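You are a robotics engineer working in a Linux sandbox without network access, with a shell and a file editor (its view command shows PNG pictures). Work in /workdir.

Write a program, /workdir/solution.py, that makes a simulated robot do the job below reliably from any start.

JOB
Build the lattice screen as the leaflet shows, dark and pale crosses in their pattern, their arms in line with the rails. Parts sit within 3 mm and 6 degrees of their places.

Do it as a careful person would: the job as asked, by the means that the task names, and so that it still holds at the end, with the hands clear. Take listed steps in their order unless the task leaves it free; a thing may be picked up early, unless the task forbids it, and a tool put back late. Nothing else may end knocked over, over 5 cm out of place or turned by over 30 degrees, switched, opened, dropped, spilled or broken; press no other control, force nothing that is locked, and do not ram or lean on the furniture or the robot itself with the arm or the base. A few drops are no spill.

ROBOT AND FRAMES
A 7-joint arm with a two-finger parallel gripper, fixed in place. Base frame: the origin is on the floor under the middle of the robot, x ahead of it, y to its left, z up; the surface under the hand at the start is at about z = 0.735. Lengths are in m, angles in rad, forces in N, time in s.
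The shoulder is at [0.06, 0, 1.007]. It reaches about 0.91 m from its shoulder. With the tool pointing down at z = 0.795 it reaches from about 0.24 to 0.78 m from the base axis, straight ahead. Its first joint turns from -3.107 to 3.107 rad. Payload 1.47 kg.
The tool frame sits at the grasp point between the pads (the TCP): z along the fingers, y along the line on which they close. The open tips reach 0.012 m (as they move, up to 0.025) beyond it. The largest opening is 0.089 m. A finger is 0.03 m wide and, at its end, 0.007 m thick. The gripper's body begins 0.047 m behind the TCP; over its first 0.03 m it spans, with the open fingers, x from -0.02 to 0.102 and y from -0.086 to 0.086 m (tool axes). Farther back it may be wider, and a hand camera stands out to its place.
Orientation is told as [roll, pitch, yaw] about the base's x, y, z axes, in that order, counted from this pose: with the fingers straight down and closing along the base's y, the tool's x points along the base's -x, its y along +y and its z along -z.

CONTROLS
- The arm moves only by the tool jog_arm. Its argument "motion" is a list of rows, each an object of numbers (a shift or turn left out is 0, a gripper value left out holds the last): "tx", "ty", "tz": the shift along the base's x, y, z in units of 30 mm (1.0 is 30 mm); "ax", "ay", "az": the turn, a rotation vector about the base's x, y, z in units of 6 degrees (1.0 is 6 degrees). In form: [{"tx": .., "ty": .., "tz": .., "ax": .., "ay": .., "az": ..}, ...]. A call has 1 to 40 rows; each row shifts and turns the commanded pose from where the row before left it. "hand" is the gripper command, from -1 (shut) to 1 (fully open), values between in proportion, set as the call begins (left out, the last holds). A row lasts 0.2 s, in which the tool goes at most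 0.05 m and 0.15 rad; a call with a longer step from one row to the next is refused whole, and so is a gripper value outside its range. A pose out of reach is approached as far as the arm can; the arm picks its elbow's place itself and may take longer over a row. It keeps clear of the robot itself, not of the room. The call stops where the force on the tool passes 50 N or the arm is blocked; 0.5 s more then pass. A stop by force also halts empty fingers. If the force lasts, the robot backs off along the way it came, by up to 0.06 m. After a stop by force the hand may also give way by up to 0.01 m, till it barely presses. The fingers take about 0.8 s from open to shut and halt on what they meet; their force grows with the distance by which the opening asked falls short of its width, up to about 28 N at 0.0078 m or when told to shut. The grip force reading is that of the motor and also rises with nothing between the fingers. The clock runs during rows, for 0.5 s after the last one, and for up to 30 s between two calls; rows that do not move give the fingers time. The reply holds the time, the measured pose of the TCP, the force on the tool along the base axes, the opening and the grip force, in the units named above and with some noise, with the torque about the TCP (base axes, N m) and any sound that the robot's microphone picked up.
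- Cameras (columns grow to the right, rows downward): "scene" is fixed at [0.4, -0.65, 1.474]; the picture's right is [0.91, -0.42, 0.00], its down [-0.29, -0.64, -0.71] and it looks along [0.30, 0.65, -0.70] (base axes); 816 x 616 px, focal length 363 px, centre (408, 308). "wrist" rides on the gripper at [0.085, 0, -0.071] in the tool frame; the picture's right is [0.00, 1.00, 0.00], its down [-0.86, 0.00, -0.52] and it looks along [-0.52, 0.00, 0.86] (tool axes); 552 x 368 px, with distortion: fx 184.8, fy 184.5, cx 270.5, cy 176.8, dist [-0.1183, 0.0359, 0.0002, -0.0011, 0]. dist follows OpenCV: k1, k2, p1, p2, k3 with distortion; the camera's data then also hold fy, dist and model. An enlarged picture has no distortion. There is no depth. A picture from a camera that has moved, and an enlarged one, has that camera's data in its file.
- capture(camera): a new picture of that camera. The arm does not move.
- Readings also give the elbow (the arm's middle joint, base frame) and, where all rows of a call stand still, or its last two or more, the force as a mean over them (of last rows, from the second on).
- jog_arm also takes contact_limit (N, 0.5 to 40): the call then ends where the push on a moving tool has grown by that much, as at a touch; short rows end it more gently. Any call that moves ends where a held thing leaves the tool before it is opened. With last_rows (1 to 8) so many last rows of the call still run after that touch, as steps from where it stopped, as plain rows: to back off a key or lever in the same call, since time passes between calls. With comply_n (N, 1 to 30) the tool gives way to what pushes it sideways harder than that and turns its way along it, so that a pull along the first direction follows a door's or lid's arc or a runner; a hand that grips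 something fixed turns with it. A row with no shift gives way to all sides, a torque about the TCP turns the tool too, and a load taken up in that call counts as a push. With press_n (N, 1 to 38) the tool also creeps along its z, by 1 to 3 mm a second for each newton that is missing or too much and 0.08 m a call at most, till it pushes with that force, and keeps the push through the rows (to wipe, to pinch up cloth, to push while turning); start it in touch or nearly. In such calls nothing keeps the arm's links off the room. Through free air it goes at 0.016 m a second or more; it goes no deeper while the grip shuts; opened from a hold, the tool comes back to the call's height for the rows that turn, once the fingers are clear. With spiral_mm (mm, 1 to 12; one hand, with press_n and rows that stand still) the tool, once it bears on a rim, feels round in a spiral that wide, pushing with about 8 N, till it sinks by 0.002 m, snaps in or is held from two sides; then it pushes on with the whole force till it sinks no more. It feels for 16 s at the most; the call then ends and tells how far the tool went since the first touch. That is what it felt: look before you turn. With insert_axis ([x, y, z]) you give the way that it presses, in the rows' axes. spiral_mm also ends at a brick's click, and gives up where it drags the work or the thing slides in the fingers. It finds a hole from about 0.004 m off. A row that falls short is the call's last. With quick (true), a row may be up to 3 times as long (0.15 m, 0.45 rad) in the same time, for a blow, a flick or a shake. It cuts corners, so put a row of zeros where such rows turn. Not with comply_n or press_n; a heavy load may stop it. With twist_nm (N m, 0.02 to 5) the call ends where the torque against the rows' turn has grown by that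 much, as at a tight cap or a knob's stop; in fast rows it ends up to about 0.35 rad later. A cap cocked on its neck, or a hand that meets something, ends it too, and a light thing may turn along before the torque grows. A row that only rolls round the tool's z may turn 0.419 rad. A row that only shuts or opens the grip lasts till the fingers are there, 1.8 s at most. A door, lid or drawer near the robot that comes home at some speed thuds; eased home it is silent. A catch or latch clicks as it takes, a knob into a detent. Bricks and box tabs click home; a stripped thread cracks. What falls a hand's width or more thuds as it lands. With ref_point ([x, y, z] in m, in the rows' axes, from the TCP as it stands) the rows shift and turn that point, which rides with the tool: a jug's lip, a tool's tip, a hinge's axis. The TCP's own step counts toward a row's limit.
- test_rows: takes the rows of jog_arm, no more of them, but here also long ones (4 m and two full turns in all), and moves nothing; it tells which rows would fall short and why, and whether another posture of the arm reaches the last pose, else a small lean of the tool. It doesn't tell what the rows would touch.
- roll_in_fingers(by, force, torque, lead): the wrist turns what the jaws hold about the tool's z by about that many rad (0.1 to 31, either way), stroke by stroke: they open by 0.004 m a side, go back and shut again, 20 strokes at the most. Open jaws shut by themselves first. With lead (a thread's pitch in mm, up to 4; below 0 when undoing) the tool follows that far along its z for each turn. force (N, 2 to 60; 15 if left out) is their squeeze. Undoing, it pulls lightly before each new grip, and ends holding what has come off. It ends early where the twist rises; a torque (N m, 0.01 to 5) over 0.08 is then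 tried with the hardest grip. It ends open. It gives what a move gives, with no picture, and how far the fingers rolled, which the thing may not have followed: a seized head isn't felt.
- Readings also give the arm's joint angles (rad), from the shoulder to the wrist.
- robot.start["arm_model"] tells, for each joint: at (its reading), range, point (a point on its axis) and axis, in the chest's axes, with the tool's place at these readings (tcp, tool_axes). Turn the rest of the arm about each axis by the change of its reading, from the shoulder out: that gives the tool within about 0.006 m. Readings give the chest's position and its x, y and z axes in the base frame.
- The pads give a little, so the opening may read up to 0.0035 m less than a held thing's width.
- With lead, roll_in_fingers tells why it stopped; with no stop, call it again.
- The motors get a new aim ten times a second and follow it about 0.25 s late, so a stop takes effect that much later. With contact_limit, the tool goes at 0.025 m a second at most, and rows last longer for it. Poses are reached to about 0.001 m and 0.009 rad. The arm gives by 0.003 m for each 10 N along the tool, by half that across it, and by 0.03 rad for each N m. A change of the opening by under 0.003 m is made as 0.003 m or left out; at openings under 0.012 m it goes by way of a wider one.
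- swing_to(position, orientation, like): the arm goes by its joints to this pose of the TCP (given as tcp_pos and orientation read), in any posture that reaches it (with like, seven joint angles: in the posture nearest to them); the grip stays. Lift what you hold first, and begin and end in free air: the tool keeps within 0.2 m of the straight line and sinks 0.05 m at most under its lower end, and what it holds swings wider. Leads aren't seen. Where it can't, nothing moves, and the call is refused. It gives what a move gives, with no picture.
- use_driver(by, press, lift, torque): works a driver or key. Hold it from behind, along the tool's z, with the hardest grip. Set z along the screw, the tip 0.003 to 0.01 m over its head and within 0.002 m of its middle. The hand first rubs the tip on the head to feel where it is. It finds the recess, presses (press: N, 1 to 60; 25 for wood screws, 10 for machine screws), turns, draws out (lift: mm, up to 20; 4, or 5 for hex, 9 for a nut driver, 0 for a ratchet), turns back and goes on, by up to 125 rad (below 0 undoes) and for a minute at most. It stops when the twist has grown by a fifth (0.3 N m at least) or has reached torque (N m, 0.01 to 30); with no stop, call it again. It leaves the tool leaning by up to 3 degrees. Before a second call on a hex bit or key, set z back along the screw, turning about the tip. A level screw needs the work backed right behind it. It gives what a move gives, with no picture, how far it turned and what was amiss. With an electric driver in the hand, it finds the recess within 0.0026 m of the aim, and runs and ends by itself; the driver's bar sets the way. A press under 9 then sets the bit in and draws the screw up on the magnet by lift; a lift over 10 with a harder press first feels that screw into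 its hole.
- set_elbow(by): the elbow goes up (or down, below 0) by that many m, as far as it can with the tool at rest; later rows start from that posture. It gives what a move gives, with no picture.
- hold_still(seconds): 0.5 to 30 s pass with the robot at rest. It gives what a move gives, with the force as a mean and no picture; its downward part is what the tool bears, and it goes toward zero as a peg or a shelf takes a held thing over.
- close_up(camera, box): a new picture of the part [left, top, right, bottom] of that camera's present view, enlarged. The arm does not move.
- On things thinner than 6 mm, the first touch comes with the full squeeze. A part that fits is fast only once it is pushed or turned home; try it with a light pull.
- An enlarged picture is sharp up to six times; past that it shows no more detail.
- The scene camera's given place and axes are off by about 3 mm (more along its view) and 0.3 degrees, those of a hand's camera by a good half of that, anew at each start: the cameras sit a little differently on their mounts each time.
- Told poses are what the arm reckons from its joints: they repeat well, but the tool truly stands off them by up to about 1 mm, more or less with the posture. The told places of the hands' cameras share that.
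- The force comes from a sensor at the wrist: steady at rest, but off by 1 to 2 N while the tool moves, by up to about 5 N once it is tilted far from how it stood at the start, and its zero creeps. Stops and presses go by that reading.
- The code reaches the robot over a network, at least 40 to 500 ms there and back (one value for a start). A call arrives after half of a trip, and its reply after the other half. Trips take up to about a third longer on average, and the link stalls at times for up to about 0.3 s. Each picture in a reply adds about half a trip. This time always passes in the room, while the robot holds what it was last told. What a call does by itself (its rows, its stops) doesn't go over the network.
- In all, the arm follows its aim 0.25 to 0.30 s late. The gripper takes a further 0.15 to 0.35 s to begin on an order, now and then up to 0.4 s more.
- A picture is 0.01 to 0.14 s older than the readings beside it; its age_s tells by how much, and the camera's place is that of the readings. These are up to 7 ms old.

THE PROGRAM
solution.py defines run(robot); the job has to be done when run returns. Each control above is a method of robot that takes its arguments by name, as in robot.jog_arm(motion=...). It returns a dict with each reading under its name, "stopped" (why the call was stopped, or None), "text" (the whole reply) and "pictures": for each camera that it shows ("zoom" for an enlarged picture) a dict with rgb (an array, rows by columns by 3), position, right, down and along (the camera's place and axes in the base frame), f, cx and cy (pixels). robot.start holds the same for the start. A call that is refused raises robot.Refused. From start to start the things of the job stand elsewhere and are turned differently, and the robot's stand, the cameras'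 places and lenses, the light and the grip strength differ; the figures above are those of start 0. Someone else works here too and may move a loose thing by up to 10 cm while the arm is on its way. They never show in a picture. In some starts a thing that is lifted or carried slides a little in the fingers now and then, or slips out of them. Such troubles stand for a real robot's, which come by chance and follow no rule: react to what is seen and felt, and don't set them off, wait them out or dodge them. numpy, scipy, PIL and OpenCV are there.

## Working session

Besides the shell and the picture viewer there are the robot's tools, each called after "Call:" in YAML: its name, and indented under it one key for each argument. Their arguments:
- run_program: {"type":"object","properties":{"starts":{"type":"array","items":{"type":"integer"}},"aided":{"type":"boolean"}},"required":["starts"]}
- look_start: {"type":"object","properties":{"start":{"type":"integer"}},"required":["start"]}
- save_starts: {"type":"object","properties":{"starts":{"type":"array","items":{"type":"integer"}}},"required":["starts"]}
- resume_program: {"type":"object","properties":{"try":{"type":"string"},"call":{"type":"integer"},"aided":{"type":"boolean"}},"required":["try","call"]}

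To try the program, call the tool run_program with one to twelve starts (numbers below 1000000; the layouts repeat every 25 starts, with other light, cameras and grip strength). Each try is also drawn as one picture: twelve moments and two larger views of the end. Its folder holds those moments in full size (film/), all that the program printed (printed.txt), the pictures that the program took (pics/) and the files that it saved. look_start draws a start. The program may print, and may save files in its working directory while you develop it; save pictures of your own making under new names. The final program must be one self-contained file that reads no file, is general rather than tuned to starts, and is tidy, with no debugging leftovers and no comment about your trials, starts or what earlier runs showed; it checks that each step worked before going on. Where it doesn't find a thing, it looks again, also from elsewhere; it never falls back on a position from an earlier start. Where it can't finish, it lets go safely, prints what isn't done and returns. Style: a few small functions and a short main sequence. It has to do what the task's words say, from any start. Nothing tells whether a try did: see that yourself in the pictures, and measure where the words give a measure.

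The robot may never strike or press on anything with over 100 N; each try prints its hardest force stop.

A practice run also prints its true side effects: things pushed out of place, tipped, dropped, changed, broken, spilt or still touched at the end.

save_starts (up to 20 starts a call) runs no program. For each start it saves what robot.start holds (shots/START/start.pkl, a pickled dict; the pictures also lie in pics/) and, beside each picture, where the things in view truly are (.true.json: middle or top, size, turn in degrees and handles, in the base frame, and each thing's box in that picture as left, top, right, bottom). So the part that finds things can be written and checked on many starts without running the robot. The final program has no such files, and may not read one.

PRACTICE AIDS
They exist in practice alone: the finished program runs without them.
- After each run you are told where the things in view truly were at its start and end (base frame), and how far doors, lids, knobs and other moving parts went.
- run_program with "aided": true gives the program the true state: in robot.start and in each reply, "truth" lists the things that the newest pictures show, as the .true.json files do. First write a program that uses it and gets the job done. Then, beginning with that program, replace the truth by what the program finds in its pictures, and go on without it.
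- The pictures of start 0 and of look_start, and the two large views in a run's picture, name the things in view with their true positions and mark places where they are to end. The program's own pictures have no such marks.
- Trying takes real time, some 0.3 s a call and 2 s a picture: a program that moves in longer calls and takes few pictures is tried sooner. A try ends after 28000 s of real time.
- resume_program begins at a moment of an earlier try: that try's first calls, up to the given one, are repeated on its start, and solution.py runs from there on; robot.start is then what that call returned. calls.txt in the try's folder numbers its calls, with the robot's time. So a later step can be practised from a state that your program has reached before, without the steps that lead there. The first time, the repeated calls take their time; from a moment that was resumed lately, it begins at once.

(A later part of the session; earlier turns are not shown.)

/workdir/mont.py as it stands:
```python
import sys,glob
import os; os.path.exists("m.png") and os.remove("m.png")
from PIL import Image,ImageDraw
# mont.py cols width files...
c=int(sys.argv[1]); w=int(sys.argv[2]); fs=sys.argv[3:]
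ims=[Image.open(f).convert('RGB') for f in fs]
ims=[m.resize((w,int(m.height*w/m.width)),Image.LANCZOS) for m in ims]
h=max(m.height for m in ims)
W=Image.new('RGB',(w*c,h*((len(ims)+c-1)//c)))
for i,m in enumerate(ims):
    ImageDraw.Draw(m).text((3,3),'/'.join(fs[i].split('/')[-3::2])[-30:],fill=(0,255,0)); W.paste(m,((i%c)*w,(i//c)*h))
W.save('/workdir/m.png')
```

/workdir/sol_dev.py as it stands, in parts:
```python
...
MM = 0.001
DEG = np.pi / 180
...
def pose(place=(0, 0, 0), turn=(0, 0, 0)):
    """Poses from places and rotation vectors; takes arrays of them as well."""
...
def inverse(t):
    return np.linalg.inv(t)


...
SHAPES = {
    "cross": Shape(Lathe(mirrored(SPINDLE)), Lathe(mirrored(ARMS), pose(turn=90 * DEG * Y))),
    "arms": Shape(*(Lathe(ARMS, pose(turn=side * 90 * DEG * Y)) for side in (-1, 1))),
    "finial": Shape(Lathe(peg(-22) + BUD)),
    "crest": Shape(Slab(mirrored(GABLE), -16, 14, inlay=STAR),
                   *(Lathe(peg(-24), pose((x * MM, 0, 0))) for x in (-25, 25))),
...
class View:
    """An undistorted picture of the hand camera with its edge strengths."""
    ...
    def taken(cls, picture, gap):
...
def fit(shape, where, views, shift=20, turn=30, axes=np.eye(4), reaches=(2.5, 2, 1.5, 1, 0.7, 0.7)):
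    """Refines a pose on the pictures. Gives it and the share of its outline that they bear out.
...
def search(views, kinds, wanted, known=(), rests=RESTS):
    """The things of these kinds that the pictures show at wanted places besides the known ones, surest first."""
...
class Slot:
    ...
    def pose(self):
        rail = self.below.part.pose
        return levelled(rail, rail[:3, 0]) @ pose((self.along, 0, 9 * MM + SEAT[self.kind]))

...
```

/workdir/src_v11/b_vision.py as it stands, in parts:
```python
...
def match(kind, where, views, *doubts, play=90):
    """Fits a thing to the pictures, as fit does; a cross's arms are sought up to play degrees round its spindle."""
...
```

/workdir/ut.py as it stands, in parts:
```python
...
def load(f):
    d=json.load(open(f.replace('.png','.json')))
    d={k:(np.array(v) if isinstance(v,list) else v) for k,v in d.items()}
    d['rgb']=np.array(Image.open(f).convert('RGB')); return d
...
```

View /workdir/m.png

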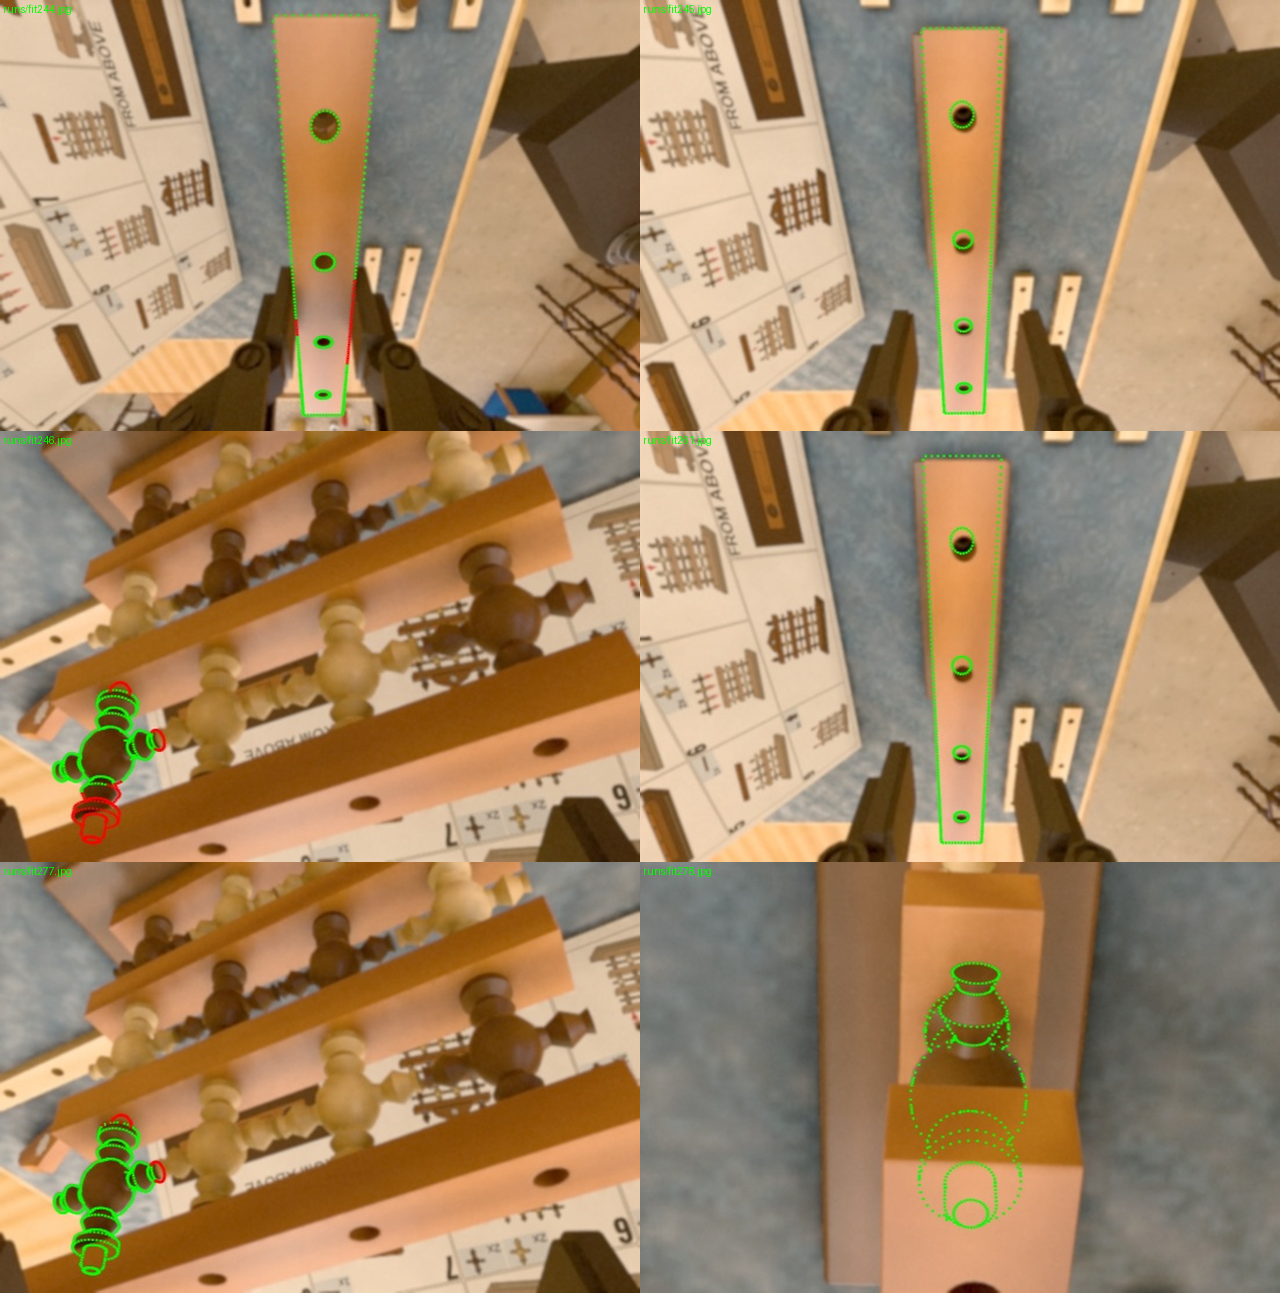

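```bash
cd /workdir; cat > /tmp/st.py <<'E'
import glob,re,collections,numpy as np
D=collections.defaultdict(list); seqs=[]
for f in sorted(glob.glob('runs/0[12]*_start*/log.txt')):
    if int(f[5:8])<16: continue
    kind=None; cur=[]; inst=False
    for l in open(f):
        m=re.match(r'\d+ (CARRY)? ?(\w+) \[.*\] \d+ True',l) or re.match(r'\d+ () (\w+) \[.*\] \d+ True',l)
        if m: inst=not m[1]
        m=re.match(r'\d+ PICK (\w+)',l)
        if m or 'MISHAP' in l:
            if cur and was:
                D[kind].append(cur[-1])
                if len(cur)>1 or abs(cur[-1])>1.5: seqs.append((f[5:-8],kind,cur))
            cur=[]
            if m: kind=m[1]; was=inst
        m=re.search(r'high by \[(.*)\]',l)
        if m: cur.append(float(m[1].split()[2]))
for k,v in D.items(): print(k,len(v),np.percentile(v,[0,1,10,50,90,99,100]).round(1))
for s in seqs: print(*s)
E
python /tmp/st.py; sed -n 125,242p src/b_vision.py; cat t_see.py | head -30
```

```text
cross 593 [-0.9 -0.6 -0.3  0.   0.3  1.   1.9]
rail 144 [-0.5 -0.5 -0.2  0.2  0.7  1.8  3.5]
crest 43 [-0.2 -0.2  0.   0.4  1.1  1.8  2.2]
finial 42 [-0.9 -0.7 -0.4 -0.   0.3  0.6  0.7]
016_start51 cross [6.5, 0.0]
016_start51 cross [7.7, 0.0]
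016_start52 cross [7.0, 0.3]
016_start52 cross [5.9, 0.3]
016_start53 cross [6.8, 0.1]
016_start53 cross [6.6, -0.0]
016_start53 crest [4.1, 0.8]
016_start54 cross [6.6, 0.2]
016_start54 crest [10.2, 3.7, 0.7]
016_start55 cross [5.7, -0.5]
016_start55 cross [5.6, -0.1]
016_start55 cross [5.7, -0.8]
016_start57 cross [6.1, 0.3]
017_start55 cross [5.7, -0.6]
017_start55 cross [7.7, 0.0]
017_start56 cross [6.2, -0.1]
017_start56 cross [7.9, -0.0]
017_start59 cross [6.1, 0.2]
017_start60 cross [6.2, -0.0]
017_start60 cross [6.5, -0.0]
017_start60 rail [8.4, 8.3, 0.3]
017_start60 cross [8.0, 0.2]
017_start60 cross [7.7, 7.8, -0.1]
017_start61 cross [8.2, 0.2]
019_start106 cross [5.4, -0.2]
019_start106 cross [5.5, -0.1]
019_start108 cross [6.6, -0.6]
019_start58 cross [4.2, -0.1]
019_start58 cross [5.8, 0.0]
019_start58 cross [7.8, 0.0]
019_start76 rail [8.1, 4.2, -0.2]
019_start76 rail [10.2, -0.1]
019_start77 cross [6.0, -0.3]
019_start77 cross [6.5, -0.1]
019_start77 cross [6.0, -0.3]
019_start77 cross [6.1, -0.0]
019_start78 cross [6.1, -0.0]
019_start78 cross [6.4, -0.4]
019_start78 rail [4.2, 0.2]
020_start108 cross [5.6, -0.5]
020_start183 cross [5.9, -0.2]
020_start183 cross [6.0, -0.2]
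020_start82 cross [1.9]
020_start82 cross [8.2, 0.2]
020_start84 cross [6.5, -0.0]
020_start84 cross [6.2, -0.0]
020_start85 cross [6.1, -0.1]
020_start85 cross [8.1, 0.3]
021_start1000 cross [5.7, -0.1]
021_start1000 rail [8.4, 7.7, -0.0]
021_start1002 cross [6.4, 0.1]
021_start1002 cross [6.7, 0.1]
021_start1004 cross [8.2, 0.5]
021_start1006 cross [6.4, 0.2]
021_start1006 cross [7.9, -0.4]
021_start1006 cross [7.8, 0.0]
021_start1006 crest [7.5, -0.2]
021_start1008 cross [6.2, 0.5]
021_start1008 cross [6.8, 0.4]
021_start1009 cross [5.5, -0.3]
021_start1009 cross [7.6, 7.2, -0.4]
022_start1001 cross [6.4, -0.2]
022_start1003 cross [5.9, 0.1]
022_start1003 rail [8.1, 4.3, 0.5]
022_start1025 cross [5.6, -0.3]
022_start1025 cross [6.7, 0.4]
022_start1025 cross [7.3, 0.2]
022_start1025 cross [8.1, 0.2]
022_start1029 cross [8.1, 0.5]
022_start1029 rail [9.6, 5.8, 2.0]
022_start1029 cross [1.7]
022_start1029 cross [1.9]
022_start1029 cross [1.9]
022_start80 cross [3.2, -0.3]
022_start80 crest [2.2]
022_start86 cross [6.0, -0.2]
022_start86 cross [6.7, 0.1]
022_start86 cross [6.3, -0.0]
022_start86 rail [8.7, 8.3, 0.6]
025_start1012 cross [5.6, -0.2]
025_start1012 cross [6.6, 0.3]
025_start1012 rail [8.2, 5.6, 0.4]
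025_start13 cross [8.0, 0.0]
025_start13 crest [8.3, 0.8]
025_start38 cross [5.6, -0.3]
025_start38 cross [6.0, -0.0]
026_start1014 cross [5.9, -0.1]
026_start1015 cross [6.1, -0.3]
026_start1015 cross [7.3, -0.4]
026_start1015 rail [7.8, 3.5]
026_start1016 cross [6.8, -0.1]
026_start1017 cross [6.3, -0.2]
026_start1017 cross [6.0, -0.0]
026_start2013 cross [5.7, -0.1]
026_start2013 cross [7.2, 0.1]
026_start2017 cross [7.7, -0.4]
026_start2017 cross [5.8, 0.1]
026_start2017 cross [6.6, -0.2]
026_start2017 cross [8.1, 0.1]
    place, the offsets found, and their clearness from 0 to 1.
    """
    to_camera = inverse(view.camera) @ where
    edges = shape.outline(inverse(to_camera)[:3, 3])
    points, tangents = apply(to_camera, edges[:, :3]), edges[:, 3:] @ to_camera[:3, :3].T
    kept = view.sees(apply(where, edges[:, :3])) & (abs((unit(points) * tangents).sum(1)) < 0.97)
    points, tangents = points[kept], tangents[kept]
    normals = picture_normals(points, tangents)
    span = max(reach * view.scale(where[:3, 3]), 2.5)
    steps = np.arange(-np.ceil(span), np.ceil(span) + 0.1, 0.5)
    found = sample(view.tensor, view.pixels(points)[:, None] + normals[:, None] * steps[:, None])
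    aligned = (found[..., :2] * doubled(normals)[:, None]).sum(-1)
    strength = np.maximum(aligned - 0.6 * found[..., 2], 0) / 0.4
    peak = (strength[:, 1:-1] >= strength[:, :-2]) & (strength[:, 1:-1] > strength[:, 2:])
    clear = strength[:, 1:-1] / (strength[:, 1:-1] + view.faint) * peak
    best = np.argmax(clear * strength[:, 1:-1] ** 0.1 * np.exp(-(steps[1:-1] / span) ** 2), axis=1)
    rows = np.arange(len(points))
    left, middle, right = (np.sqrt(strength[rows, best + k]) for k in range(3))
    between = np.clip((left - right) / (left - 2 * middle + right - 1e-9) / 2, -0.5, 0.5)
    slopes = np.c_[normals, -(normals * points[:, :2]).sum(1) / points[:, 2]] * view.f / points[:, 2:]
    return points, slopes, steps[best + 1] + between / 2, clear[rows, best]


def edge_equations(view, shape, where, reach):
    """Weighted equations in a nudge of the part (six unknowns) and of the camera (six more)."""
    points, slopes, offsets, clear = match_edges(view, shape, where, reach)
    scale = view.scale(where[:3, 3])
    outer = slopes @ view.camera[:3, :3].T
    arms = apply(view.camera, points) - where[:3, 3]
    rows = np.hstack([outer, np.cross(arms, outer), -slopes, -np.cross(points, slopes)])
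    weights = np.sqrt(clear) / (1 + (offsets / max(reach * scale / 2.5, 0.9)) ** 2) / 3
    agree = clear * np.exp(-(offsets / max(0.4 * MM * scale, 1.0)) ** 2)
    return rows * weights[:, None], offsets * weights, agree


def fit(shape, where, views, shift=20, turn=30, axes=np.eye(4), reaches=(2.5, 2, 1.5, 1, 0.7, 0.7)):
    """Refines a pose on the pictures. Gives it and the share of its outline that they bear out.

    shift (mm) and turn (degrees) tell how far off the given pose may be, along each of the axes.
    """
    start, agree = where, np.zeros(0)
    doubt = np.r_[np.ones(3) * shift * MM, np.ones(3) * turn * DEG]
    trust = np.kron(np.eye(2), axes[:3, :3].T) / doubt[:, None]
    for reach in reaches:
        sets = [edge_equations(view, shape, where, reach * MM) for view in views]
        rows, offsets, agree = (np.concatenate(column) for column in zip(*sets))
        step = np.linalg.lstsq(np.vstack([rows[:, :6], trust]),
                               np.r_[offsets, trust @ np.concatenate(difference(where, start))],
                               rcond=None)[0]
        where = nudged(where, step[:3], step[3:])
    return where, agree.sum() / max(len(agree), 100)


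def calibrate(sightings, reaches=(7, 6, 5, 4, 3, 3, 2, 2, 1.5, 1, 0.7, 0.7)):
    """Fits the camera's mount together with the poses of (shape, pose, views) sightings."""
    poses = [where for _, where, _ in sightings]
    doubt = np.array([3 * MM, 3 * MM, 7 * MM] + [0.4 * DEG] * 3)
    for reach in reaches:
        size = 6 * len(poses) + 6
        normal, right = np.eye(size), np.zeros(size)
        for i, (shape, _, views) in enumerate(sightings):
            at = np.r_[6 * i:6 * i + 6, size - 6:size]
            for view in views:
                rows, offsets, _ = edge_equations(view, shape, poses[i], reach * MM)
                normal[np.ix_(at, at)] += rows.T @ rows / 10
                right[at] += rows.T @ offsets / 10
        normal[-6:, -6:] += np.diag(doubt ** -2.0)
        right[-6:] -= np.concatenate(difference(np.eye(4), View.mount)) / doubt ** 2
        steps = np.linalg.solve(normal, right).reshape(-1, 2, 3)
        poses = [nudged(where, *step) for where, step in zip(poses, steps)]
        View.mount = View.mount @ pose(*steps[-1])
    return poses


def sketched(view, shape, poses):
    """Pixels and edge directions of the shape's sketch in each of many poses."""
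    local = (inverse(view.camera) @ poses).astype(np.float32)
    turns, places = local[:, :3, :3], local[:, None, :3, 3]
    sketch = shape.sketch(unit(-(places @ turns)[:, 0]))
    points = sketch[..., :3] @ turns.transpose(0, 2, 1) + places
    normals = picture_normals(points, sketch[..., 3:] @ turns.transpose(0, 2, 1))
    directions = np.round(np.arctan2(normals[..., 1], normals[..., 0]) * 8 / np.pi).astype(int) % 8
    return np.round(view.pixels(points)).astype(int), directions


def rate(shape, poses, views, slack):
    """How well each of many poses lays the outline on the pictures' edges."""
    total, count = np.zeros(len(poses)), np.zeros(len(poses))
    for view in views:
        pixels, directions = sketched(view, shape, poses)
        x, y = np.clip(pixels, 0, np.array(view.free.shape[::-1]) - 1).transpose(2, 0, 1)
        total += view.answers(slack * view.scale(poses[0, :3, 3]))[directions, y, x].sum(1) / 100
        count += (view.free[y, x] > 1).sum(1)
    return total / np.maximum(count, 0.6 * Shape.SAMPLES * min(len(views), 2))


def climb(shape, where, views, shift, turn, slacks=(2, 2, 1, 1)):
    """Moves a rough pose uphill by random steps of shrinking spread; gives it and its rating."""
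    random = np.random.default_rng(0)
    for round_, slack in enumerate(slacks):
        steps = random.normal(size=(2, 120, 3)) * random.random((2, 120, 1)) * 0.7 ** round_
        steps[:, 0] = 0
        poses = nudged(where, steps[0] * shift, steps[1] * turn)
        ratings = rate(shape, poses, views, slack * MM)
        where = poses[ratings.argmax()]
    return where, ratings.max()


def match(kind, where, views, *doubts, play=90):
    """Fits a thing to the pictures, as fit does; a cross's arms are sought up to play degrees round its spindle."""
    best = fit(SHAPES[kind], where, views, *doubts)
    if kind == "cross":
        angles = np.arange(-play, play, 3) * DEG
        spins = best[0] @ pose(turn=np.outer(angles, Z))
        spin = rate(SHAPES["arms"], spins, views, MM).argmax()
        if abs(angles[spin]) > 2 * DEG:
            best = max(best, fit(SHAPES[kind], spins[spin], views, *doubts), key=lambda result: result[1])
    return best
import sim
from sim import *
def load(seed):
    L,n,_=pickle.load(open(f'drops/{seed}.pkl','rb'))
    keep=sim.layout; sim.layout=lambda s:L[:1]; b=Fake(seed%12); sim.layout=keep
    for slot in b.slots[:n]: slot.part=Thing(slot.kind,slot.pose,1,slot.dark)
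    b.loose=[Thing(k,T,1,d) for k,T,d in L[1:]]; b.arm.tool=b.arm.aim=b.polar(1.6,0.45,1.08,90*DEG); b.ground()
    return b
if __name__=='__main__':
    ims=[]
    for seed in eval(sys.argv[1]):
        b=load(seed); slot=b.open_slots()[0]; im=top(b,px=800,span=1.0)
        for t in filter(slot.takes,b.loose):
            rel=b.relief(without=t); P=list(itertools.islice(pickups(b.linkage,rel,t,False),200))
            print(seed,t.kind,apply(inverse(b.foot.pose),t.place).round(3),'r %.3f'%np.linalg.norm((t.place-b.linkage.shoulder)[:2]),'slant',round(slant(t.pose)/DEG),'pinned',b.pinned(t),'pickups',len(P),'park',len(b.parking(t)),'lay',len(b.layovers(t)))
            q=(apply(inverse(b.foot.pose),t.place)[:2]-(0,0.05))*(1,-1)*800+(400,240); cv2.circle(im,tuple(q.astype(int)),36,(255,0,0),1)
        cv2.putText(im,str(seed),(5,20),0,0.7,(0,0,0)); ims.append(im[130:])
    while len(ims)%2: ims.append(ims[0]*0)
    cv2.imwrite('m.png',np.vstack([np.hstack(ims[i:i+2]) for i in range(0,len(ims),2)])[...,::-1])
```

```bash
cd /workdir; cat t_pics.py; cat t_13.py; cat ut.py | head -40; grep -m1 " foot " runs/026_start1015/log.txt; ls runs/026_start1015/pics | head -4; cat runs/026_start1015/pics/$(ls runs/026_start1015/pics | grep json | sed -n 5p)
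```

```text
import sys,glob,json,numpy as np,pickle
from sol_dev import *
run=sys.argv[1]; a,z=float(sys.argv[2]),float(sys.argv[3]); s=int(run.split('start')[1])%25
fs=sorted(glob.glob(f'runs/{run}/pics/*_zoom.png'),key=lambda f:int(f.split('/')[-1].split('_')[0]))
calls=[l.split() for l in open(f'runs/{run}/calls.txt') if 'close_up' in l]
foot=pickle.load(open(f'lay{s}.pkl','rb'))[0][1]
for f,c in zip(fs,calls):
    if a<=float(c[1])<=z:
        d=json.load(open(f.replace('.png','.json'))); T=frame(d['position'],d['right'],d['down'],d['along'])@inverse(WRIST_CAMERA)
        print(c[0],c[1],f.split('/')[-1],apply(inverse(foot),T[:3,3]).round(3),round(slant(T)/DEG))
from t_replay import *
import pickle
for s in eval(sys.argv[2]):
    b,_=replay(f'{sys.argv[1]}_start{s}'); print(s,[str(x) for x in b.missing()])
    pickle.dump([(t.kind,t.pose,t.dark) for t in [b.foot]+b.loose],open(f'lay{s}.pkl','wb'))
import json,numpy as np,cv2,glob
from PIL import Image
def load(f):
    d=json.load(open(f.replace('.png','.json')))
    d={k:(np.array(v) if isinstance(v,list) else v) for k,v in d.items()}
    d['rgb']=np.array(Image.open(f).convert('RGB')); return d
def proj(c,P):
    v=np.asarray(P)-c['position']; z=v@c['along']; x=v@c['right']/z; y=v@c['down']/z
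    if 'dist' in c:
        k=c['dist']; q=x*x+y*y; r=1+k[0]*q+k[1]*q*q
        x,y=x*r+2*k[2]*x*y+k[3]*(q+2*x*x), y*r+k[2]*(q+2*y*y)+2*k[3]*x*y
    return np.stack([c['cx']+c['f']*x,c['cy']+c.get('fy',c['f'])*y],-1)
def rect(c,O,ex,ey,w,h,res,grid=None):
    xs=np.arange(-w/2,w/2,res); ys=np.arange(h/2,-h/2,-res)
    P=np.array(O)+xs[None,:,None]*np.array(ex)+ys[:,None,None]*np.array(ey)
    uv=proj(c,P).astype(np.float32)
    im=cv2.remap(c['rgb'],uv[...,0],uv[...,1],cv2.INTER_CUBIC)
    if grid:
        o=im.copy()
        for k in range(-200,200):
            x=int(round((k*grid+w/2)/res)); y=int(round((h/2-k*grid)/res))
            col=(0,255,0) if k%5==0 else (255,255,255)
            cv2.line(o,(x,0),(x,9999),col,1); cv2.line(o,(0,y),(9999,y),col,1)
            if k%5==0:
                cv2.putText(im,f'{k*grid*1000:.0f}',(x+2,12),0,0.45,(0,0,255),1); cv2.putText(im,f'{k*grid*1000:.0f}',(2,y-2),0,0.45,(0,0,255),1)
        im=cv2.addWeighted(im,0.8,o,0.2,0)
    return im
def save(im,f='/workdir/m.png'): Image.fromarray(im).save(f)
def ray(c,u,v): 
    return c['along']+c['right']*(u-c['cx'])/c['f']+c['down']*(v-c['cy'])/c['f']
def at(c,u,v,z):
    d=ray(c,u,v); return c['position']+d*(z-c['position'][2])/d[2]
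U=np.array([1,-1,0])/2**.5; V=np.array([1,1,0])/2**.5
B={0:(0,.571),1:(0,.671),2:(0,.521),3:(-.1,.621),4:(-.05,.621),5:(0,.521),6:(.05,.671),7:(-.05,.621),8:(-.15,.571),9:(0,.621),10:(0,.571),11:(-.1,.571)}
def W(s,u,v,z): return U*(B[s][0]+u)+V*(B[s][1]+v)+np.array([0,0,z])
def overlay(S,view,items,half=None,mag=1,centre=None):
    im=np.clip(255*(view.rgb/255)**0.7,0,255).astype(np.uint8)
    o=np.zeros(2)
    if half:
        c=view.project(items[0][1][:3,3] if centre is None else centre); h=half*view.scale(items[0][1][:3,3]); 
27 foot [[ 0.7097  0.7045  0.0032  0.3652]  [-0.7045  0.7097  0.0058  0.4434]  [ 0.0018 -0.0064  1.      0.7674]  [ 0.      0.      0.      1.    ]] mount [-2.35 -2.33  3.1   0.81  2.72 -3.84] 0.6318035397712531
000_scene.json
000_scene.png
000_wrist.json
000_wrist.png
{"position": [0.031, 0.536, 1.0912], "right": [0.104, 0.9945, -0.0016], "down": [0.8501, -0.0881, 0.5192], "along": [0.5163, -0.0553, -0.8547], "f": 338.0, "cx": 507.9, "cy": 306.2, "age_s": 0.034}
```

```bash
cd /workdir; python t_pics.py 026_start1015 2520 2562; python t_pics.py 026_start1015 2910 2945; cat > t_hi.py <<'E'
import sys,glob,json,pickle,ut
from sol_dev import *
run='026_start1015'
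View.mount=pose(np.array([-2.35,-2.33,3.1])*MM,np.array([0.81,2.72,-3.84])*MM)
fs=sorted(glob.glob(f'runs/{run}/pics/*_zoom.png'),key=lambda f:int(f.split('/')[-1].split('_')[0]))
calls=[l.split() for l in open(f'runs/{run}/calls.txt') if 'close_up' in l]
def views(a,z,gap): return [View.taken(ut.load(f),gap) for f,c in zip(fs,calls) if a<=float(c[1])<=z]
L=pickle.load(open(f'runs/{run}/lay260.pkl','rb')); T=[t for k,t,d in L if k=='rail'][0]
np.set_printoptions(suppress=True,linewidth=200)
for name,V in (('after',views(2536,2540,0.038)),('side',views(2545,2562,0.089)),('pick',views(2912,2917,0.038))):
    print(name,len(V))
    for dz in (-3,0,3,6):
        for pitch in (-2,0,2):
            w,s=fit(SHAPES['rail'],T@pose(dz*MM*Z*np.sign(T[2,2]),pitch*DEG*Y),V,(1.5,1.5,1),3)
            d=inverse(T)@w; print('  ',dz,pitch,round(s,2),(d[:3,3]/MM).round(1),(Rotation.from_matrix(d[:3,:3]).as_rotvec()/DEG).round(1))
E
OMP_NUM_THREADS=1 python t_hi.py
```

```text
1371 2521.8 1440_zoom.png [-0.001  0.001  0.258] 0
1378 2538.0 1447_zoom.png [-0.     0.001  0.281] 0
1384 2548.1 1453_zoom.png [ 0.052 -0.043  0.271] 20
1389 2560.1 1458_zoom.png [-0.033 -0.057  0.271] 20
1595 2915.7 1667_zoom.png [0.001 0.    0.286] 0
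1601 2925.7 1673_zoom.png [ 0.052 -0.042  0.272] 20
1606 2937.7 1678_zoom.png [-0.032 -0.057  0.272] 20
after 1
   -3 -2 0.4 [ 0.1 -0.8 -2.9] [ 0.3 -1.5  0.3]
   -3 0 0.4 [ 0.1 -0.8 -2.7] [ 0.3 -1.4  0.3]
   -3 2 0.29 [ 0.2 -0.6 -2.8] [0.2 1.3 0.2]
   0 -2 0.45 [ 0.4 -0.6  0. ] [ 0.2 -1.6  0.3]
   0 0 0.46 [ 0.6 -0.5  0.3] [0.3 0.2 0.1]
   0 2 0.48 [ 0.6 -0.3  1. ] [ 0.3  4.5 -0.2]
   3 -2 0.52 [ 0.8 -0.3  3.3] [ 0.2  1.6 -0. ]
   3 0 0.78 [ 1.  -0.2  3.8] [ 0.3  2.9 -0.2]
   3 2 0.79 [ 1.  -0.2  3.8] [ 0.2  3.  -0.2]
   6 -2 0.62 [-0.1 -0.2  5.7] [ 0.   2.6 -0.2]
   6 0 0.7 [ 0.1 -0.2  5.4] [-0.   3.2 -0.2]
   6 2 0.73 [ 0.3 -0.2  5.3] [ 0.   3.5 -0.2]
side 2
   -3 -2 0.11 [ 0.4 -0.2 -3.1] [ 0.5 -2.  -0.3]
   -3 0 0.08 [ 0.2  0.1 -2.9] [-0.3  0.5 -0.3]
   -3 2 0.08 [ 0.4 -0.2 -2.7] [-0.8  2.2 -0.4]
   0 -2 0.11 [-0.5 -0.3 -0. ] [-0.2 -2.   0.1]
   0 0 0.13 [ 0.8 -0.3  0.1] [ 0.7  0.4 -0.5]
   0 2 0.07 [0.5 0.  0.1] [ 0.4  2.3 -0.4]
   3 -2 0.12 [ 0.1 -0.1  2.9] [ 0.1 -1.3 -0.3]
   3 0 0.2 [0.1 0.1 3.5] [-0.1  1.5 -0.2]
   3 2 0.68 [ 1.  -1.1  3.3] [-0.4  3.1 -0.6]
   6 -2 0.14 [ 0.9 -0.5  5.7] [ 0.6 -2.6  0.2]
   6 0 0.14 [0.5 0.4 6.3] [-1.   0.   0.2]
   6 2 0.64 [ 1.2 -0.6  4. ] [-1.6  2.8 -0.1]
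pick 1
   -3 -2 0.41 [ 0.4 -0.7 -2.9] [ 0.3 -1.6  0.3]
   -3 0 0.41 [ 0.5 -0.7 -2.7] [ 0.2 -1.4  0.3]
   -3 2 0.34 [ 0.5 -0.7 -2.8] [0.3 0.8 0.2]
   0 -2 0.46 [ 0.7 -0.5  0. ] [ 0.2 -1.7  0.3]
   0 0 0.43 [-0.2 -0.4  0.3] [ 0.2 -0.1  0.2]
   0 2 0.42 [ 0.9 -0.4  0.6] [0.2 1.4 0.1]
   3 -2 0.48 [-0.5 -0.2  3.2] [0.2 0.4 0.1]
   3 0 0.79 [ 1.2 -0.1  3.8] [ 0.1  2.8 -0.1]
   3 2 0.8 [ 1.2 -0.1  3.8] [ 0.1  2.9 -0.1]
   6 -2 0.55 [ 0.1 -0.1  5.8] [-0.   1.9 -0.1]
   6 0 0.72 [ 0.4 -0.1  5.4] [-0.1  3.2 -0.2]
   6 2 0.74 [ 0.5 -0.1  5.4] [-0.   3.5 -0.2]
```

```bash
cd /workdir; R=runs/026_start1015; sed -n 1990,2185p $R/log.txt | grep -v -E "swivel|swung" | awk '!/None$/ || NR<14' | cut -c1-190 | head -70; python t_pics.py 026_start1015 3390 3800 | awk 'NR%4==1'
```

```text
1736 INSPECT 2 False
1736     3393.9 [0.3726, 0.4455, 1.0595] [-0.004, -0.002, 2.585] F [-1.8, 2.1, -1.2] gap 0.0888 j -0.325 1.463 None
1736     3398.0 [0.1562, 0.4862, 1.0379] [0.004, 0.004, -1.623] F [-1.8, 2.1, -1.3] gap 0.0888 j 0.024 -0.14 None
1736     3401.7 [-0.0305, 0.5215, 1.0197] [0.0, -0.002, 0.18] F [-2.0, 1.8, -2.0] gap 0.0888 j 0.192 -1.553 None
1736     3402.9 [-0.0313, 0.5219, 1.0201] [0.0, -0.002, 0.178] F [-1.6, 2.1, -1.7] gap 0.0888 j 0.065 -1.566 None
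1736     3403.9 [-0.0317, 0.5218, 1.02] [0.0, -0.002, 0.178] F [-1.5, 1.8, -1.6] gap 0.0888 j 0.066 -1.566 None
1737     3407.3 [0.1156, 0.5265, 1.0202] [0.002, 0.0, -0.107] F [-1.6, 2.0, -1.4] gap 0.0888 j -0.031 -1.574 None
1737     3408.5 [0.1155, 0.5266, 1.0201] [0.002, -0.002, -0.105] F [-1.6, 2.0, -1.5] gap 0.0888 j -0.031 -1.574 None
1737     3411.8 [0.2583, 0.491, 1.0201] [0.002, 0.0, -0.384] F [-1.8, 1.9, -1.4] gap 0.0888 j -0.131 -1.588 None
1737     3412.9 [0.2583, 0.491, 1.0203] [0.002, -0.002, -0.382] F [-1.8, 1.8, -1.4] gap 0.0888 j -0.131 -1.588 None
1738     3416.4 [0.3861, 0.4177, 1.0199] [0.0, 0.0, -0.664] F [-1.7, 1.7, -1.6] gap 0.0888 j -0.328 -1.614 None
1738     3417.5 [0.386, 0.4177, 1.02] [0.0, 0.0, -0.664] F [-1.7, 1.8, -1.6] gap 0.0888 j -0.328 -1.614 None
1738     3421.0 [0.4891, 0.311, 1.0201] [0.002, 0.0, -0.939] F [-1.8, 1.8, -1.5] gap 0.0888 j -0.436 -1.634 None
1743 refine crest 0.74 [ 0.3  0.2 -0.7] [-0.2 -0.4 -0.2] fit285
1743 refine finial 0.58 [-0.2 -0.2 -1. ] [0.  0.3 0.2] fit286
1743 refine finial 0.57 [-0.   0.1 -0.9] [ 0.9  0.7 -0.1] fit287
1744 refine cross 0.11 [-1.4 -0.4  0.6] [ -2.9   0.9 -66.9] fit288
1745 refine cross 0.08 [-0.  -0.9  0.2] [-1.9  0.3  0.7] fit289
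1861 missing ['cross', 'cross', 'rail']
1868 refine crest 0.69 [-0.6 -0.1  0.5] [0.2 0.3 0.1] fit290
1868 refine finial 0.65 [0.1 0.1 0.5] [-0.  -0.2 -0. ] fit291
1869 refine finial 0.58 [ 0.  -0.  -1.6] [-0.4 -0.8  0.2] fit292
2074 found 14 cross True [0.4664 0.4441 0.7658] 0.28 53 68
2074 found 14 cross False [0.3901 0.5005 0.7596] 0.27 70 174
2074 found 14 cross False [ 0.7604 -0.3097  0.7861] 0.27 46 121
2074 missing ['cross', 'cross', 'rail']
2081 refine cross 0.29 [0.1 0.1 1.4] [-0.3  0.1  0.1] fit293
2082 refine cross 0.14 [-0.4  0.3  0.4] [-0.3 -0.2  0.1] fit294
2082 refine crest 0.73 [ 0.1 -0.1  0.5] [-0.   0.2  0. ] fit295
2082 refine finial 0.66 [0.  0.  0.1] [ 0.1 -0.1  0.1] fit296
2082 refine finial 0.59 [-0.   0.  -1.5] [ 0.1 -0.1  0. ] fit297
2177 found 9 cross False [0.5101 0.4105 0.7671] 0.29 52 177
2337 found 14 cross True [0.4663 0.4441 0.7657] 0.31 53 68
2337 missing ['cross', 'cross', 'rail']
2337 lay298
2337 /workdir/runs/026_start1015 977 MB
2338 CARRY cross [0.39  0.501 0.759] 336 False
2339 CARRY cross [0.39  0.501 0.759] 684 False
2343 CARRY cross [0.39  0.501 0.759] 336 False
2346 CARRY cross [0.39  0.501 0.759] 684 True
2346 PICK cross False [0.3902 0.5005 0.7588] firm False rolled False cost 3.41 0.034 0.06 slant 17
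2354 refine cross 0.66 [-0.6  0.6  1. ] [-0.4  0.6 -0.1] fit299
2354 refine cross 0.59 [0.2 0.  0. ] [ 0.1 -0.3  0. ] fit300
2357 held cross ((0.67), ([ 0.1, -0.6,  0.1]), ([ 3.1, -1.2, -0.8])) ((0.68), ([ 0.1, -0.7,  0.1]), ([ 3.7, -1.4, -0.6])) 
2357 fit301
2361 held cross ((0.71), ([-0.1,  0.5, -0.2]), ([ 0.2, -0.3,  0.1])) ((0.71), ([-0.1,  0.5, -0.2]), ([ 0.3, -0.4,  0.1])) 
2361 fit302
2361     3790.5 [0.2809, 0.6671, 0.7793] [0.057, 0.307, -3.088] F [-2.2, 2.1, -0.5] gap 0.0341 j -0.335 1.325 stopped in row 11: the force on the tool changed by as much as was asked; the co
2361 lowered, high by [0.3 2.  1.2]
2362 refine cross 0.6 [-0.2  2.   0.3] [-0.3  0.3 -0.2] fit303
2364 CARRY cross [0.281 0.659 0.753] 336 True
2364 PICK cross False [0.2811 0.6591 0.7528] firm False rolled False cost 3.05 0.016 0.028 slant 45
1856 3390.8 1930_zoom.png [0.005 0.007 0.293] 0
1867 3409.4 1942_zoom.png [-0.236 -0.115  0.254] 0
1875 3418.5 1950_zoom.png [ 0.033 -0.002  0.254] 1
1884 3429.1 1959_zoom.png [ 0.322 -0.049  0.253] 0
1894 3444.6 1969_zoom.png [ 0.472 -0.155  0.253] 0
1902 3453.4 1977_zoom.png [ 0.217 -0.014  0.253] 0
1911 3463.9 1986_zoom.png [-0.074 -0.027  0.253] 0
1920 3474.0 1995_zoom.png [-0.313 -0.194  0.253] 1
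1932 3522.7 2007_zoom.png [-0.187 -0.177  0.253] 0
1940 3531.6 2015_zoom.png [ 0.042 -0.081  0.253] 0
1949 3541.9 2024_zoom.png [ 0.288 -0.121  0.253] 1
1960 3560.0 2035_zoom.png [ 0.415 -0.211  0.254] 0
1968 3568.8 2043_zoom.png [ 0.199 -0.091  0.254] 0
1977 3579.1 2053_zoom.png [-0.049 -0.103  0.253] 1
1986 3589.3 2062_zoom.png [-0.252 -0.245  0.253] 1
2002 3646.5 2078_zoom.png [-0.394 -0.182  0.254] 0
2010 3655.7 2086_zoom.png [-0.136  0.025  0.254] 0
2019 3666.5 2095_zoom.png [0.193 0.064 0.253] 1
2027 3676.1 2103_zoom.png [ 0.492 -0.077  0.254] 0
2035 3685.8 2111_zoom.png [ 0.389 -0.005  0.253] 0
2043 3695.0 2119_zoom.png [0.068 0.071 0.253] 1
2051 3704.3 2127_zoom.png [-0.245 -0.036  0.254] 1
2062 3757.4 2138_zoom.png [-0.018  0.083  0.069] 17
2079 3794.5 2156_zoom.png [-0.228  0.092  0.055] 18
```

```bash
cd /workdir; R=runs/026_start1015; ls $R/pics | grep png | awk -F_ '$1>=1925 && $1<=2140' | tr '\n' ' '; sed -n 2001,2042p $R/log.txt | cut -c1-130 | grep -v swung
```

```text
1926_zoom.png 1930_zoom.png 1937_zoom.png 1938_zoom.png 1941_zoom.png 1942_zoom.png 1945_zoom.png 1946_zoom.png 1949_zoom.png 1950_zoom.png 1954_zoom.png 1955_zoom.png 1958_zoom.png 1959_zoom.png 1962_zoom.png 1963_zoom.png 1968_zoom.png 1969_zoom.png 1972_zoom.png 1973_zoom.png 1976_zoom.png 1977_zoom.png 1980_zoom.png 1981_zoom.png 1985_zoom.png 1986_zoom.png 1989_zoom.png 1990_zoom.png 1994_zoom.png 1995_zoom.png 2002_zoom.png 2003_zoom.png 2006_zoom.png 2007_zoom.png 2010_zoom.png 2011_zoom.png 2014_zoom.png 2015_zoom.png 2019_zoom.png 2020_zoom.png 2023_zoom.png 2024_zoom.png 2027_zoom.png 2028_zoom.png 2034_zoom.png 2035_zoom.png 2038_zoom.png 2039_zoom.png 2042_zoom.png 2043_zoom.png 2046_zoom.png 2047_zoom.png 2052_zoom.png 2053_zoom.png 2056_zoom.png 2057_zoom.png 2061_zoom.png 2062_zoom.png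 2066_zoom.png 2069_zoom.png 2072_zoom.png 2078_zoom.png 2079_zoom.png 2082_zoom.png 2083_zoom.png 2086_zoom.png 2087_zoom.png 2090_zoom.png 2091_zoom.png 2095_zoom.png 2096_zoom.png 2099_zoom.png 2100_zoom.png 2103_zoom.png 2104_zoom.png 2107_zoom.png 2108_zoom.png 2111_zoom.png 2112_zoom.png 2115_zoom.png 2116_zoom.png 2119_zoom.png 2120_zoom.png 2123_zoom.png 2124_zoom.png 2127_zoom.png 2128_zoom.png 2132_zoom.png 2133_zoom.png 2138_zoom.png 1737     3412.9 [0.2583, 0.491, 1.0203] [0.002, -0.002, -0.382] F [-1.8, 1.8, -1.4] gap 0.0888 j -0.131 -1.588 None
1738     3416.4 [0.3861, 0.4177, 1.0199] [0.0, 0.0, -0.664] F [-1.7, 1.7, -1.6] gap 0.0888 j -0.328 -1.614 None
1738     3417.5 [0.386, 0.4177, 1.02] [0.0, 0.0, -0.664] F [-1.7, 1.8, -1.6] gap 0.0888 j -0.328 -1.614 None
1738     3421.0 [0.4891, 0.311, 1.0201] [0.002, 0.0, -0.939] F [-1.8, 1.8, -1.5] gap 0.0888 j -0.436 -1.634 None
1738 swivel [ 0.39  0.02 -0.44  0.    0.08  0.   -0.06] [ 0.63  0.18 -0.    1.67 -0.    1.29 -1.57] 0.002 True
1738     3422.7 [0.4888, 0.3112, 1.0197] [0.0, -0.002, -0.944] F [-2.1, 1.6, -1.5] gap 0.0888 j 0.021 -1.566 None
1738     3423.7 [0.489, 0.3112, 1.0198] [0.0, -0.002, -0.944] F [-1.7, 1.9, -1.6] gap 0.0888 j 0.019 -1.567 None
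1739     3427.2 [0.558, 0.1807, 1.02] [-0.002, 0.0, -1.222] F [-1.7, 1.9, -1.6] gap 0.0888 j -0.101 -1.585 None
1739     3428.2 [0.5578, 0.181, 1.02] [-0.002, -0.002, -1.22] F [-1.8, 1.9, -1.6] gap 0.0888 j -0.101 -1.585 None
1739     3431.6 [0.5889, 0.0365, 1.0198] [-0.003, -0.001, -1.504] F [-1.8, 2.0, -1.5] gap 0.0888 j -0.222 -1.597 None
1739     3432.7 [0.5888, 0.0366, 1.0197] [-0.002, -0.002, -1.503] F [-1.7, 1.9, -1.7] gap 0.0888 j -0.222 -1.597 None
1740     3437.5 [0.59, 0.017, 1.0197] [0.0, -0.002, 3.108] F [-1.6, 2.0, -1.4] gap 0.0888 j -0.335 0.019 None
1740     3441.0 [0.5913, -0.0014, 1.0198] [0.002, 0.002, 1.572] F [-1.9, 1.9, -1.7] gap 0.0888 j -0.527 1.491 None
1740 swivel [ 0.47  0.03 -0.53 -0.01  0.11  0.01 -0.08] [-0.    0.18 -0.    1.67 -0.    1.29  1.57] 0.004 True
1740     3442.7 [0.5898, 0.0004, 1.0202] [0.001, 0.002, 1.574] F [-1.8, 1.9, -1.6] gap 0.0888 j -0.005 1.569 None
1740     3443.8 [0.5899, 0.0004, 1.0198] [0.001, 0.0, 1.574] F [-1.7, 2.1, -1.5] gap 0.0888 j -0.009 1.567 None
1740     3447.1 [0.5693, 0.1464, 1.0197] [0.004, 0.0, 1.846] F [-2.0, 2.1, -1.4] gap 0.0888 j 0.122 1.59 None
1740     3448.1 [0.5692, 0.146, 1.0197] [0.004, 0.0, 1.846] F [-2.0, 2.1, -1.3] gap 0.0888 j 0.122 1.59 None
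1740     3451.5 [0.509, 0.281, 1.0199] [0.003, 0.0, 2.127] F [-2.1, 1.8, -1.3] gap 0.0888 j 0.255 1.607 None
1740     3452.6 [0.5091, 0.2806, 1.0199] [0.003, -0.002, 2.126] F [-2.0, 1.6, -1.5] gap 0.0888 j 0.255 1.606 None
1741     3456.0 [0.4146, 0.3939, 1.0197] [-0.002, 0.0, 2.407] F [-2.1, 1.9, -1.1] gap 0.0888 j 0.386 1.625 None
1741     3457.1 [0.4146, 0.3938, 1.0197] [-0.002, 0.0, 2.405] F [-2.1, 2.0, -1.3] gap 0.0888 j 0.386 1.625 None
1741     3460.3 [0.2913, 0.477, 1.0205] [0.0, 0.002, 2.688] F [-1.7, 2.0, -1.5] gap 0.0888 j 0.517 1.646 None
1741 swivel [-0.46  0.02  0.52 -0.   -0.1   0.01  0.08] [ 1.12  0.18 -0.    1.67 -0.    1.29  1.57] 0.004 True
1741     3462.0 [0.2916, 0.4768, 1.0204] [-0.002, 0.0, 2.69] F [-2.0, 2.3, -1.5] gap 0.0888 j 0.023 1.573 None
1741     3463.0 [0.2922, 0.4764, 1.0202] [0.0, 0.0, 2.69] F [-1.8, 2.2, -1.6] gap 0.0888 j 0.024 1.574 None
1742     3466.4 [0.1517, 0.5221, 1.0202] [0.0, 0.002, 2.969] F [-1.9, 2.1, -1.6] gap 0.0888 j 0.178 1.595 None
1742     3467.5 [0.1521, 0.5219, 1.0202] [0.0, 0.0, 2.967] F [-1.8, 2.0, -1.6] gap 0.0888 j 0.176 1.593 None
1742     3470.7 [0.0042, 0.5265, 1.0202] [0.0, 0.002, -3.038] F [-1.5, 2.0, -1.8] gap 0.0888 j 0.33 1.618 None
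1742 swivel [-0.3   0.01  0.33  0.   -0.06  0.    0.05] [ 1.68  0.18 -0.    1.67 -0.    1.29  1.57] 0.001 True
1742     3472.1 [0.005, 0.527, 1.0202] [0.0, 0.0, -3.04] F [-1.8, 2.2, -1.7] gap 0.0888 j 0.056 1.58 None
1742     3473.2 [0.0048, 0.5269, 1.0199] [0.0, 0.002, -3.038] F [-1.9, 2.0, -1.7] gap 0.0888 j 0.058 1.581 None
1743 refine crest 0.74 [ 0.3  0.2 -0.7] [-0.2 -0.4 -0.2] fit285
1743 refine finial 0.58 [-0.2 -0.2 -1. ] [0.  0.3 0.2] fit286
1743 refine finial 0.57 [-0.   0.1 -0.9] [ 0.9  0.7 -0.1] fit287
1744 refine cross 0.11 [-1.4 -0.4  0.6] [ -2.9   0.9 -66.9] fit288
1745 refine cross 0.08 [-0.  -0.9  0.2] [-1.9  0.3  0.7] fit289
1861 missing ['cross', 'cross', 'rail']
```

```bash
cd /workdir; R=runs/026_start1015/pics; python mont.py 4 400 $R/1930_zoom.png $R/1945_zoom.png $R/1946_zoom.png $R/1949_zoom.png $R/1976_zoom.png $R/1977_zoom.png $R/1980_zoom.png $R/1981_zoom.png $R/2010_zoom.png $R/2014_zoom.png $R/2043_zoom.png $R/2047_zoom.png
```

```text
(no output)
```

View /workdir/m.png

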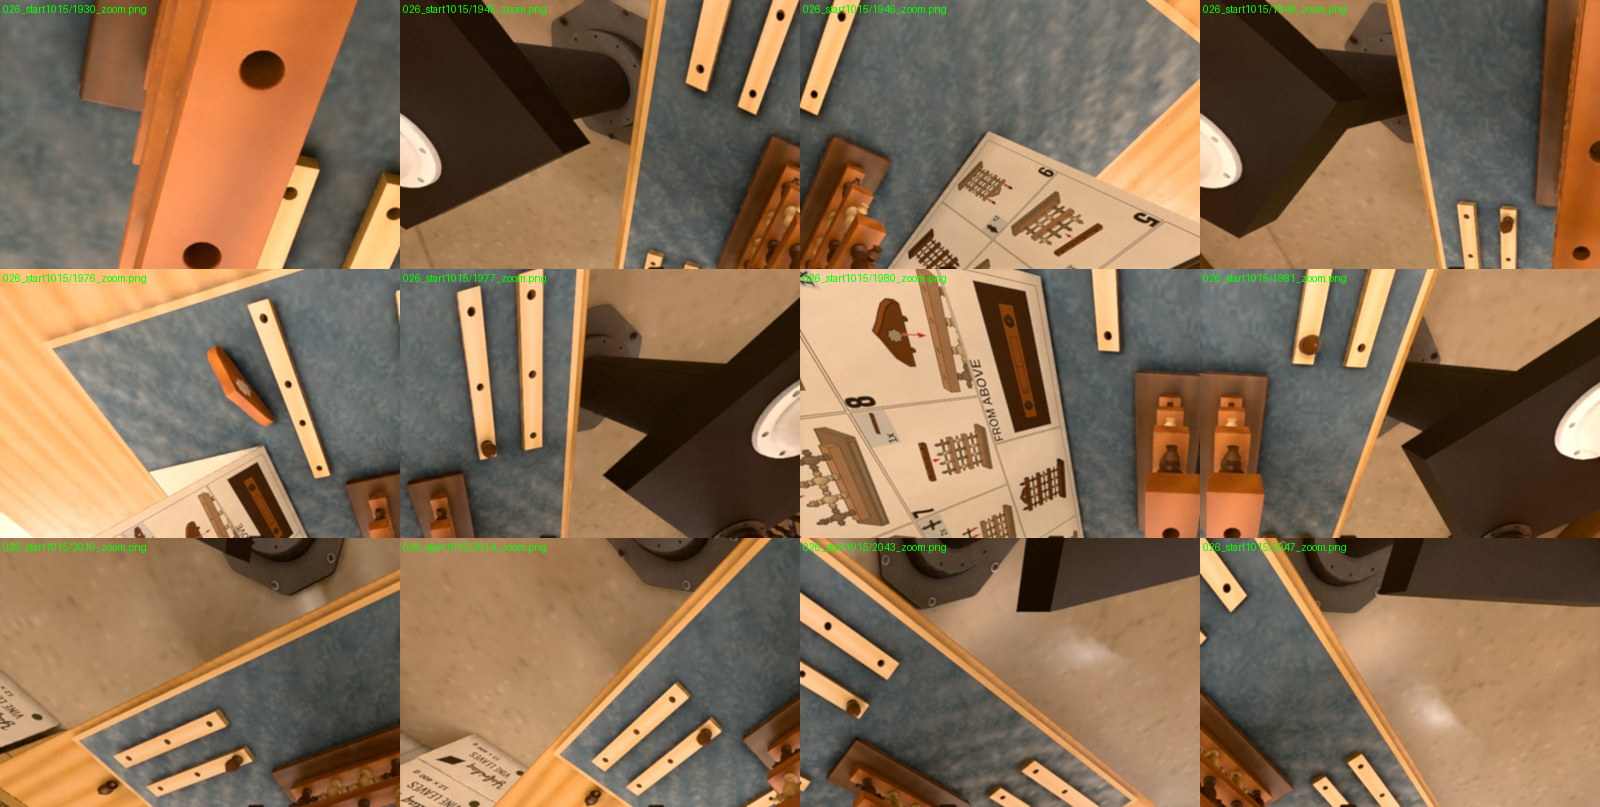

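```bash
cd /workdir; R=runs/026_start1015/pics; python mont.py 4 400 $R/1985_zoom.png $R/1986_zoom.png $R/2011_zoom.png $R/2015_zoom.png $R/2042_zoom.png $R/2046_zoom.png $R/2086_zoom.png $R/2090_zoom.png $R/2091_zoom.png $R/2115_zoom.png $R/2119_zoom.png $R/2138_zoom.png; grep -n -i -E "thud|sound|click" runs/026_start1015/calls.txt | head; sed -n 1905,1912p runs/026_start1015/calls.txt
```

```text
1905 3457.4 s close_up
1906 3458.0 s close_up
1907 3460.3 s jog_arm
1908 3462.0 s swing_to
1909 3463.0 s jog_arm
1910 3463.3 s close_up
1911 3463.9 s close_up
1912 3466.4 s jog_arm
```

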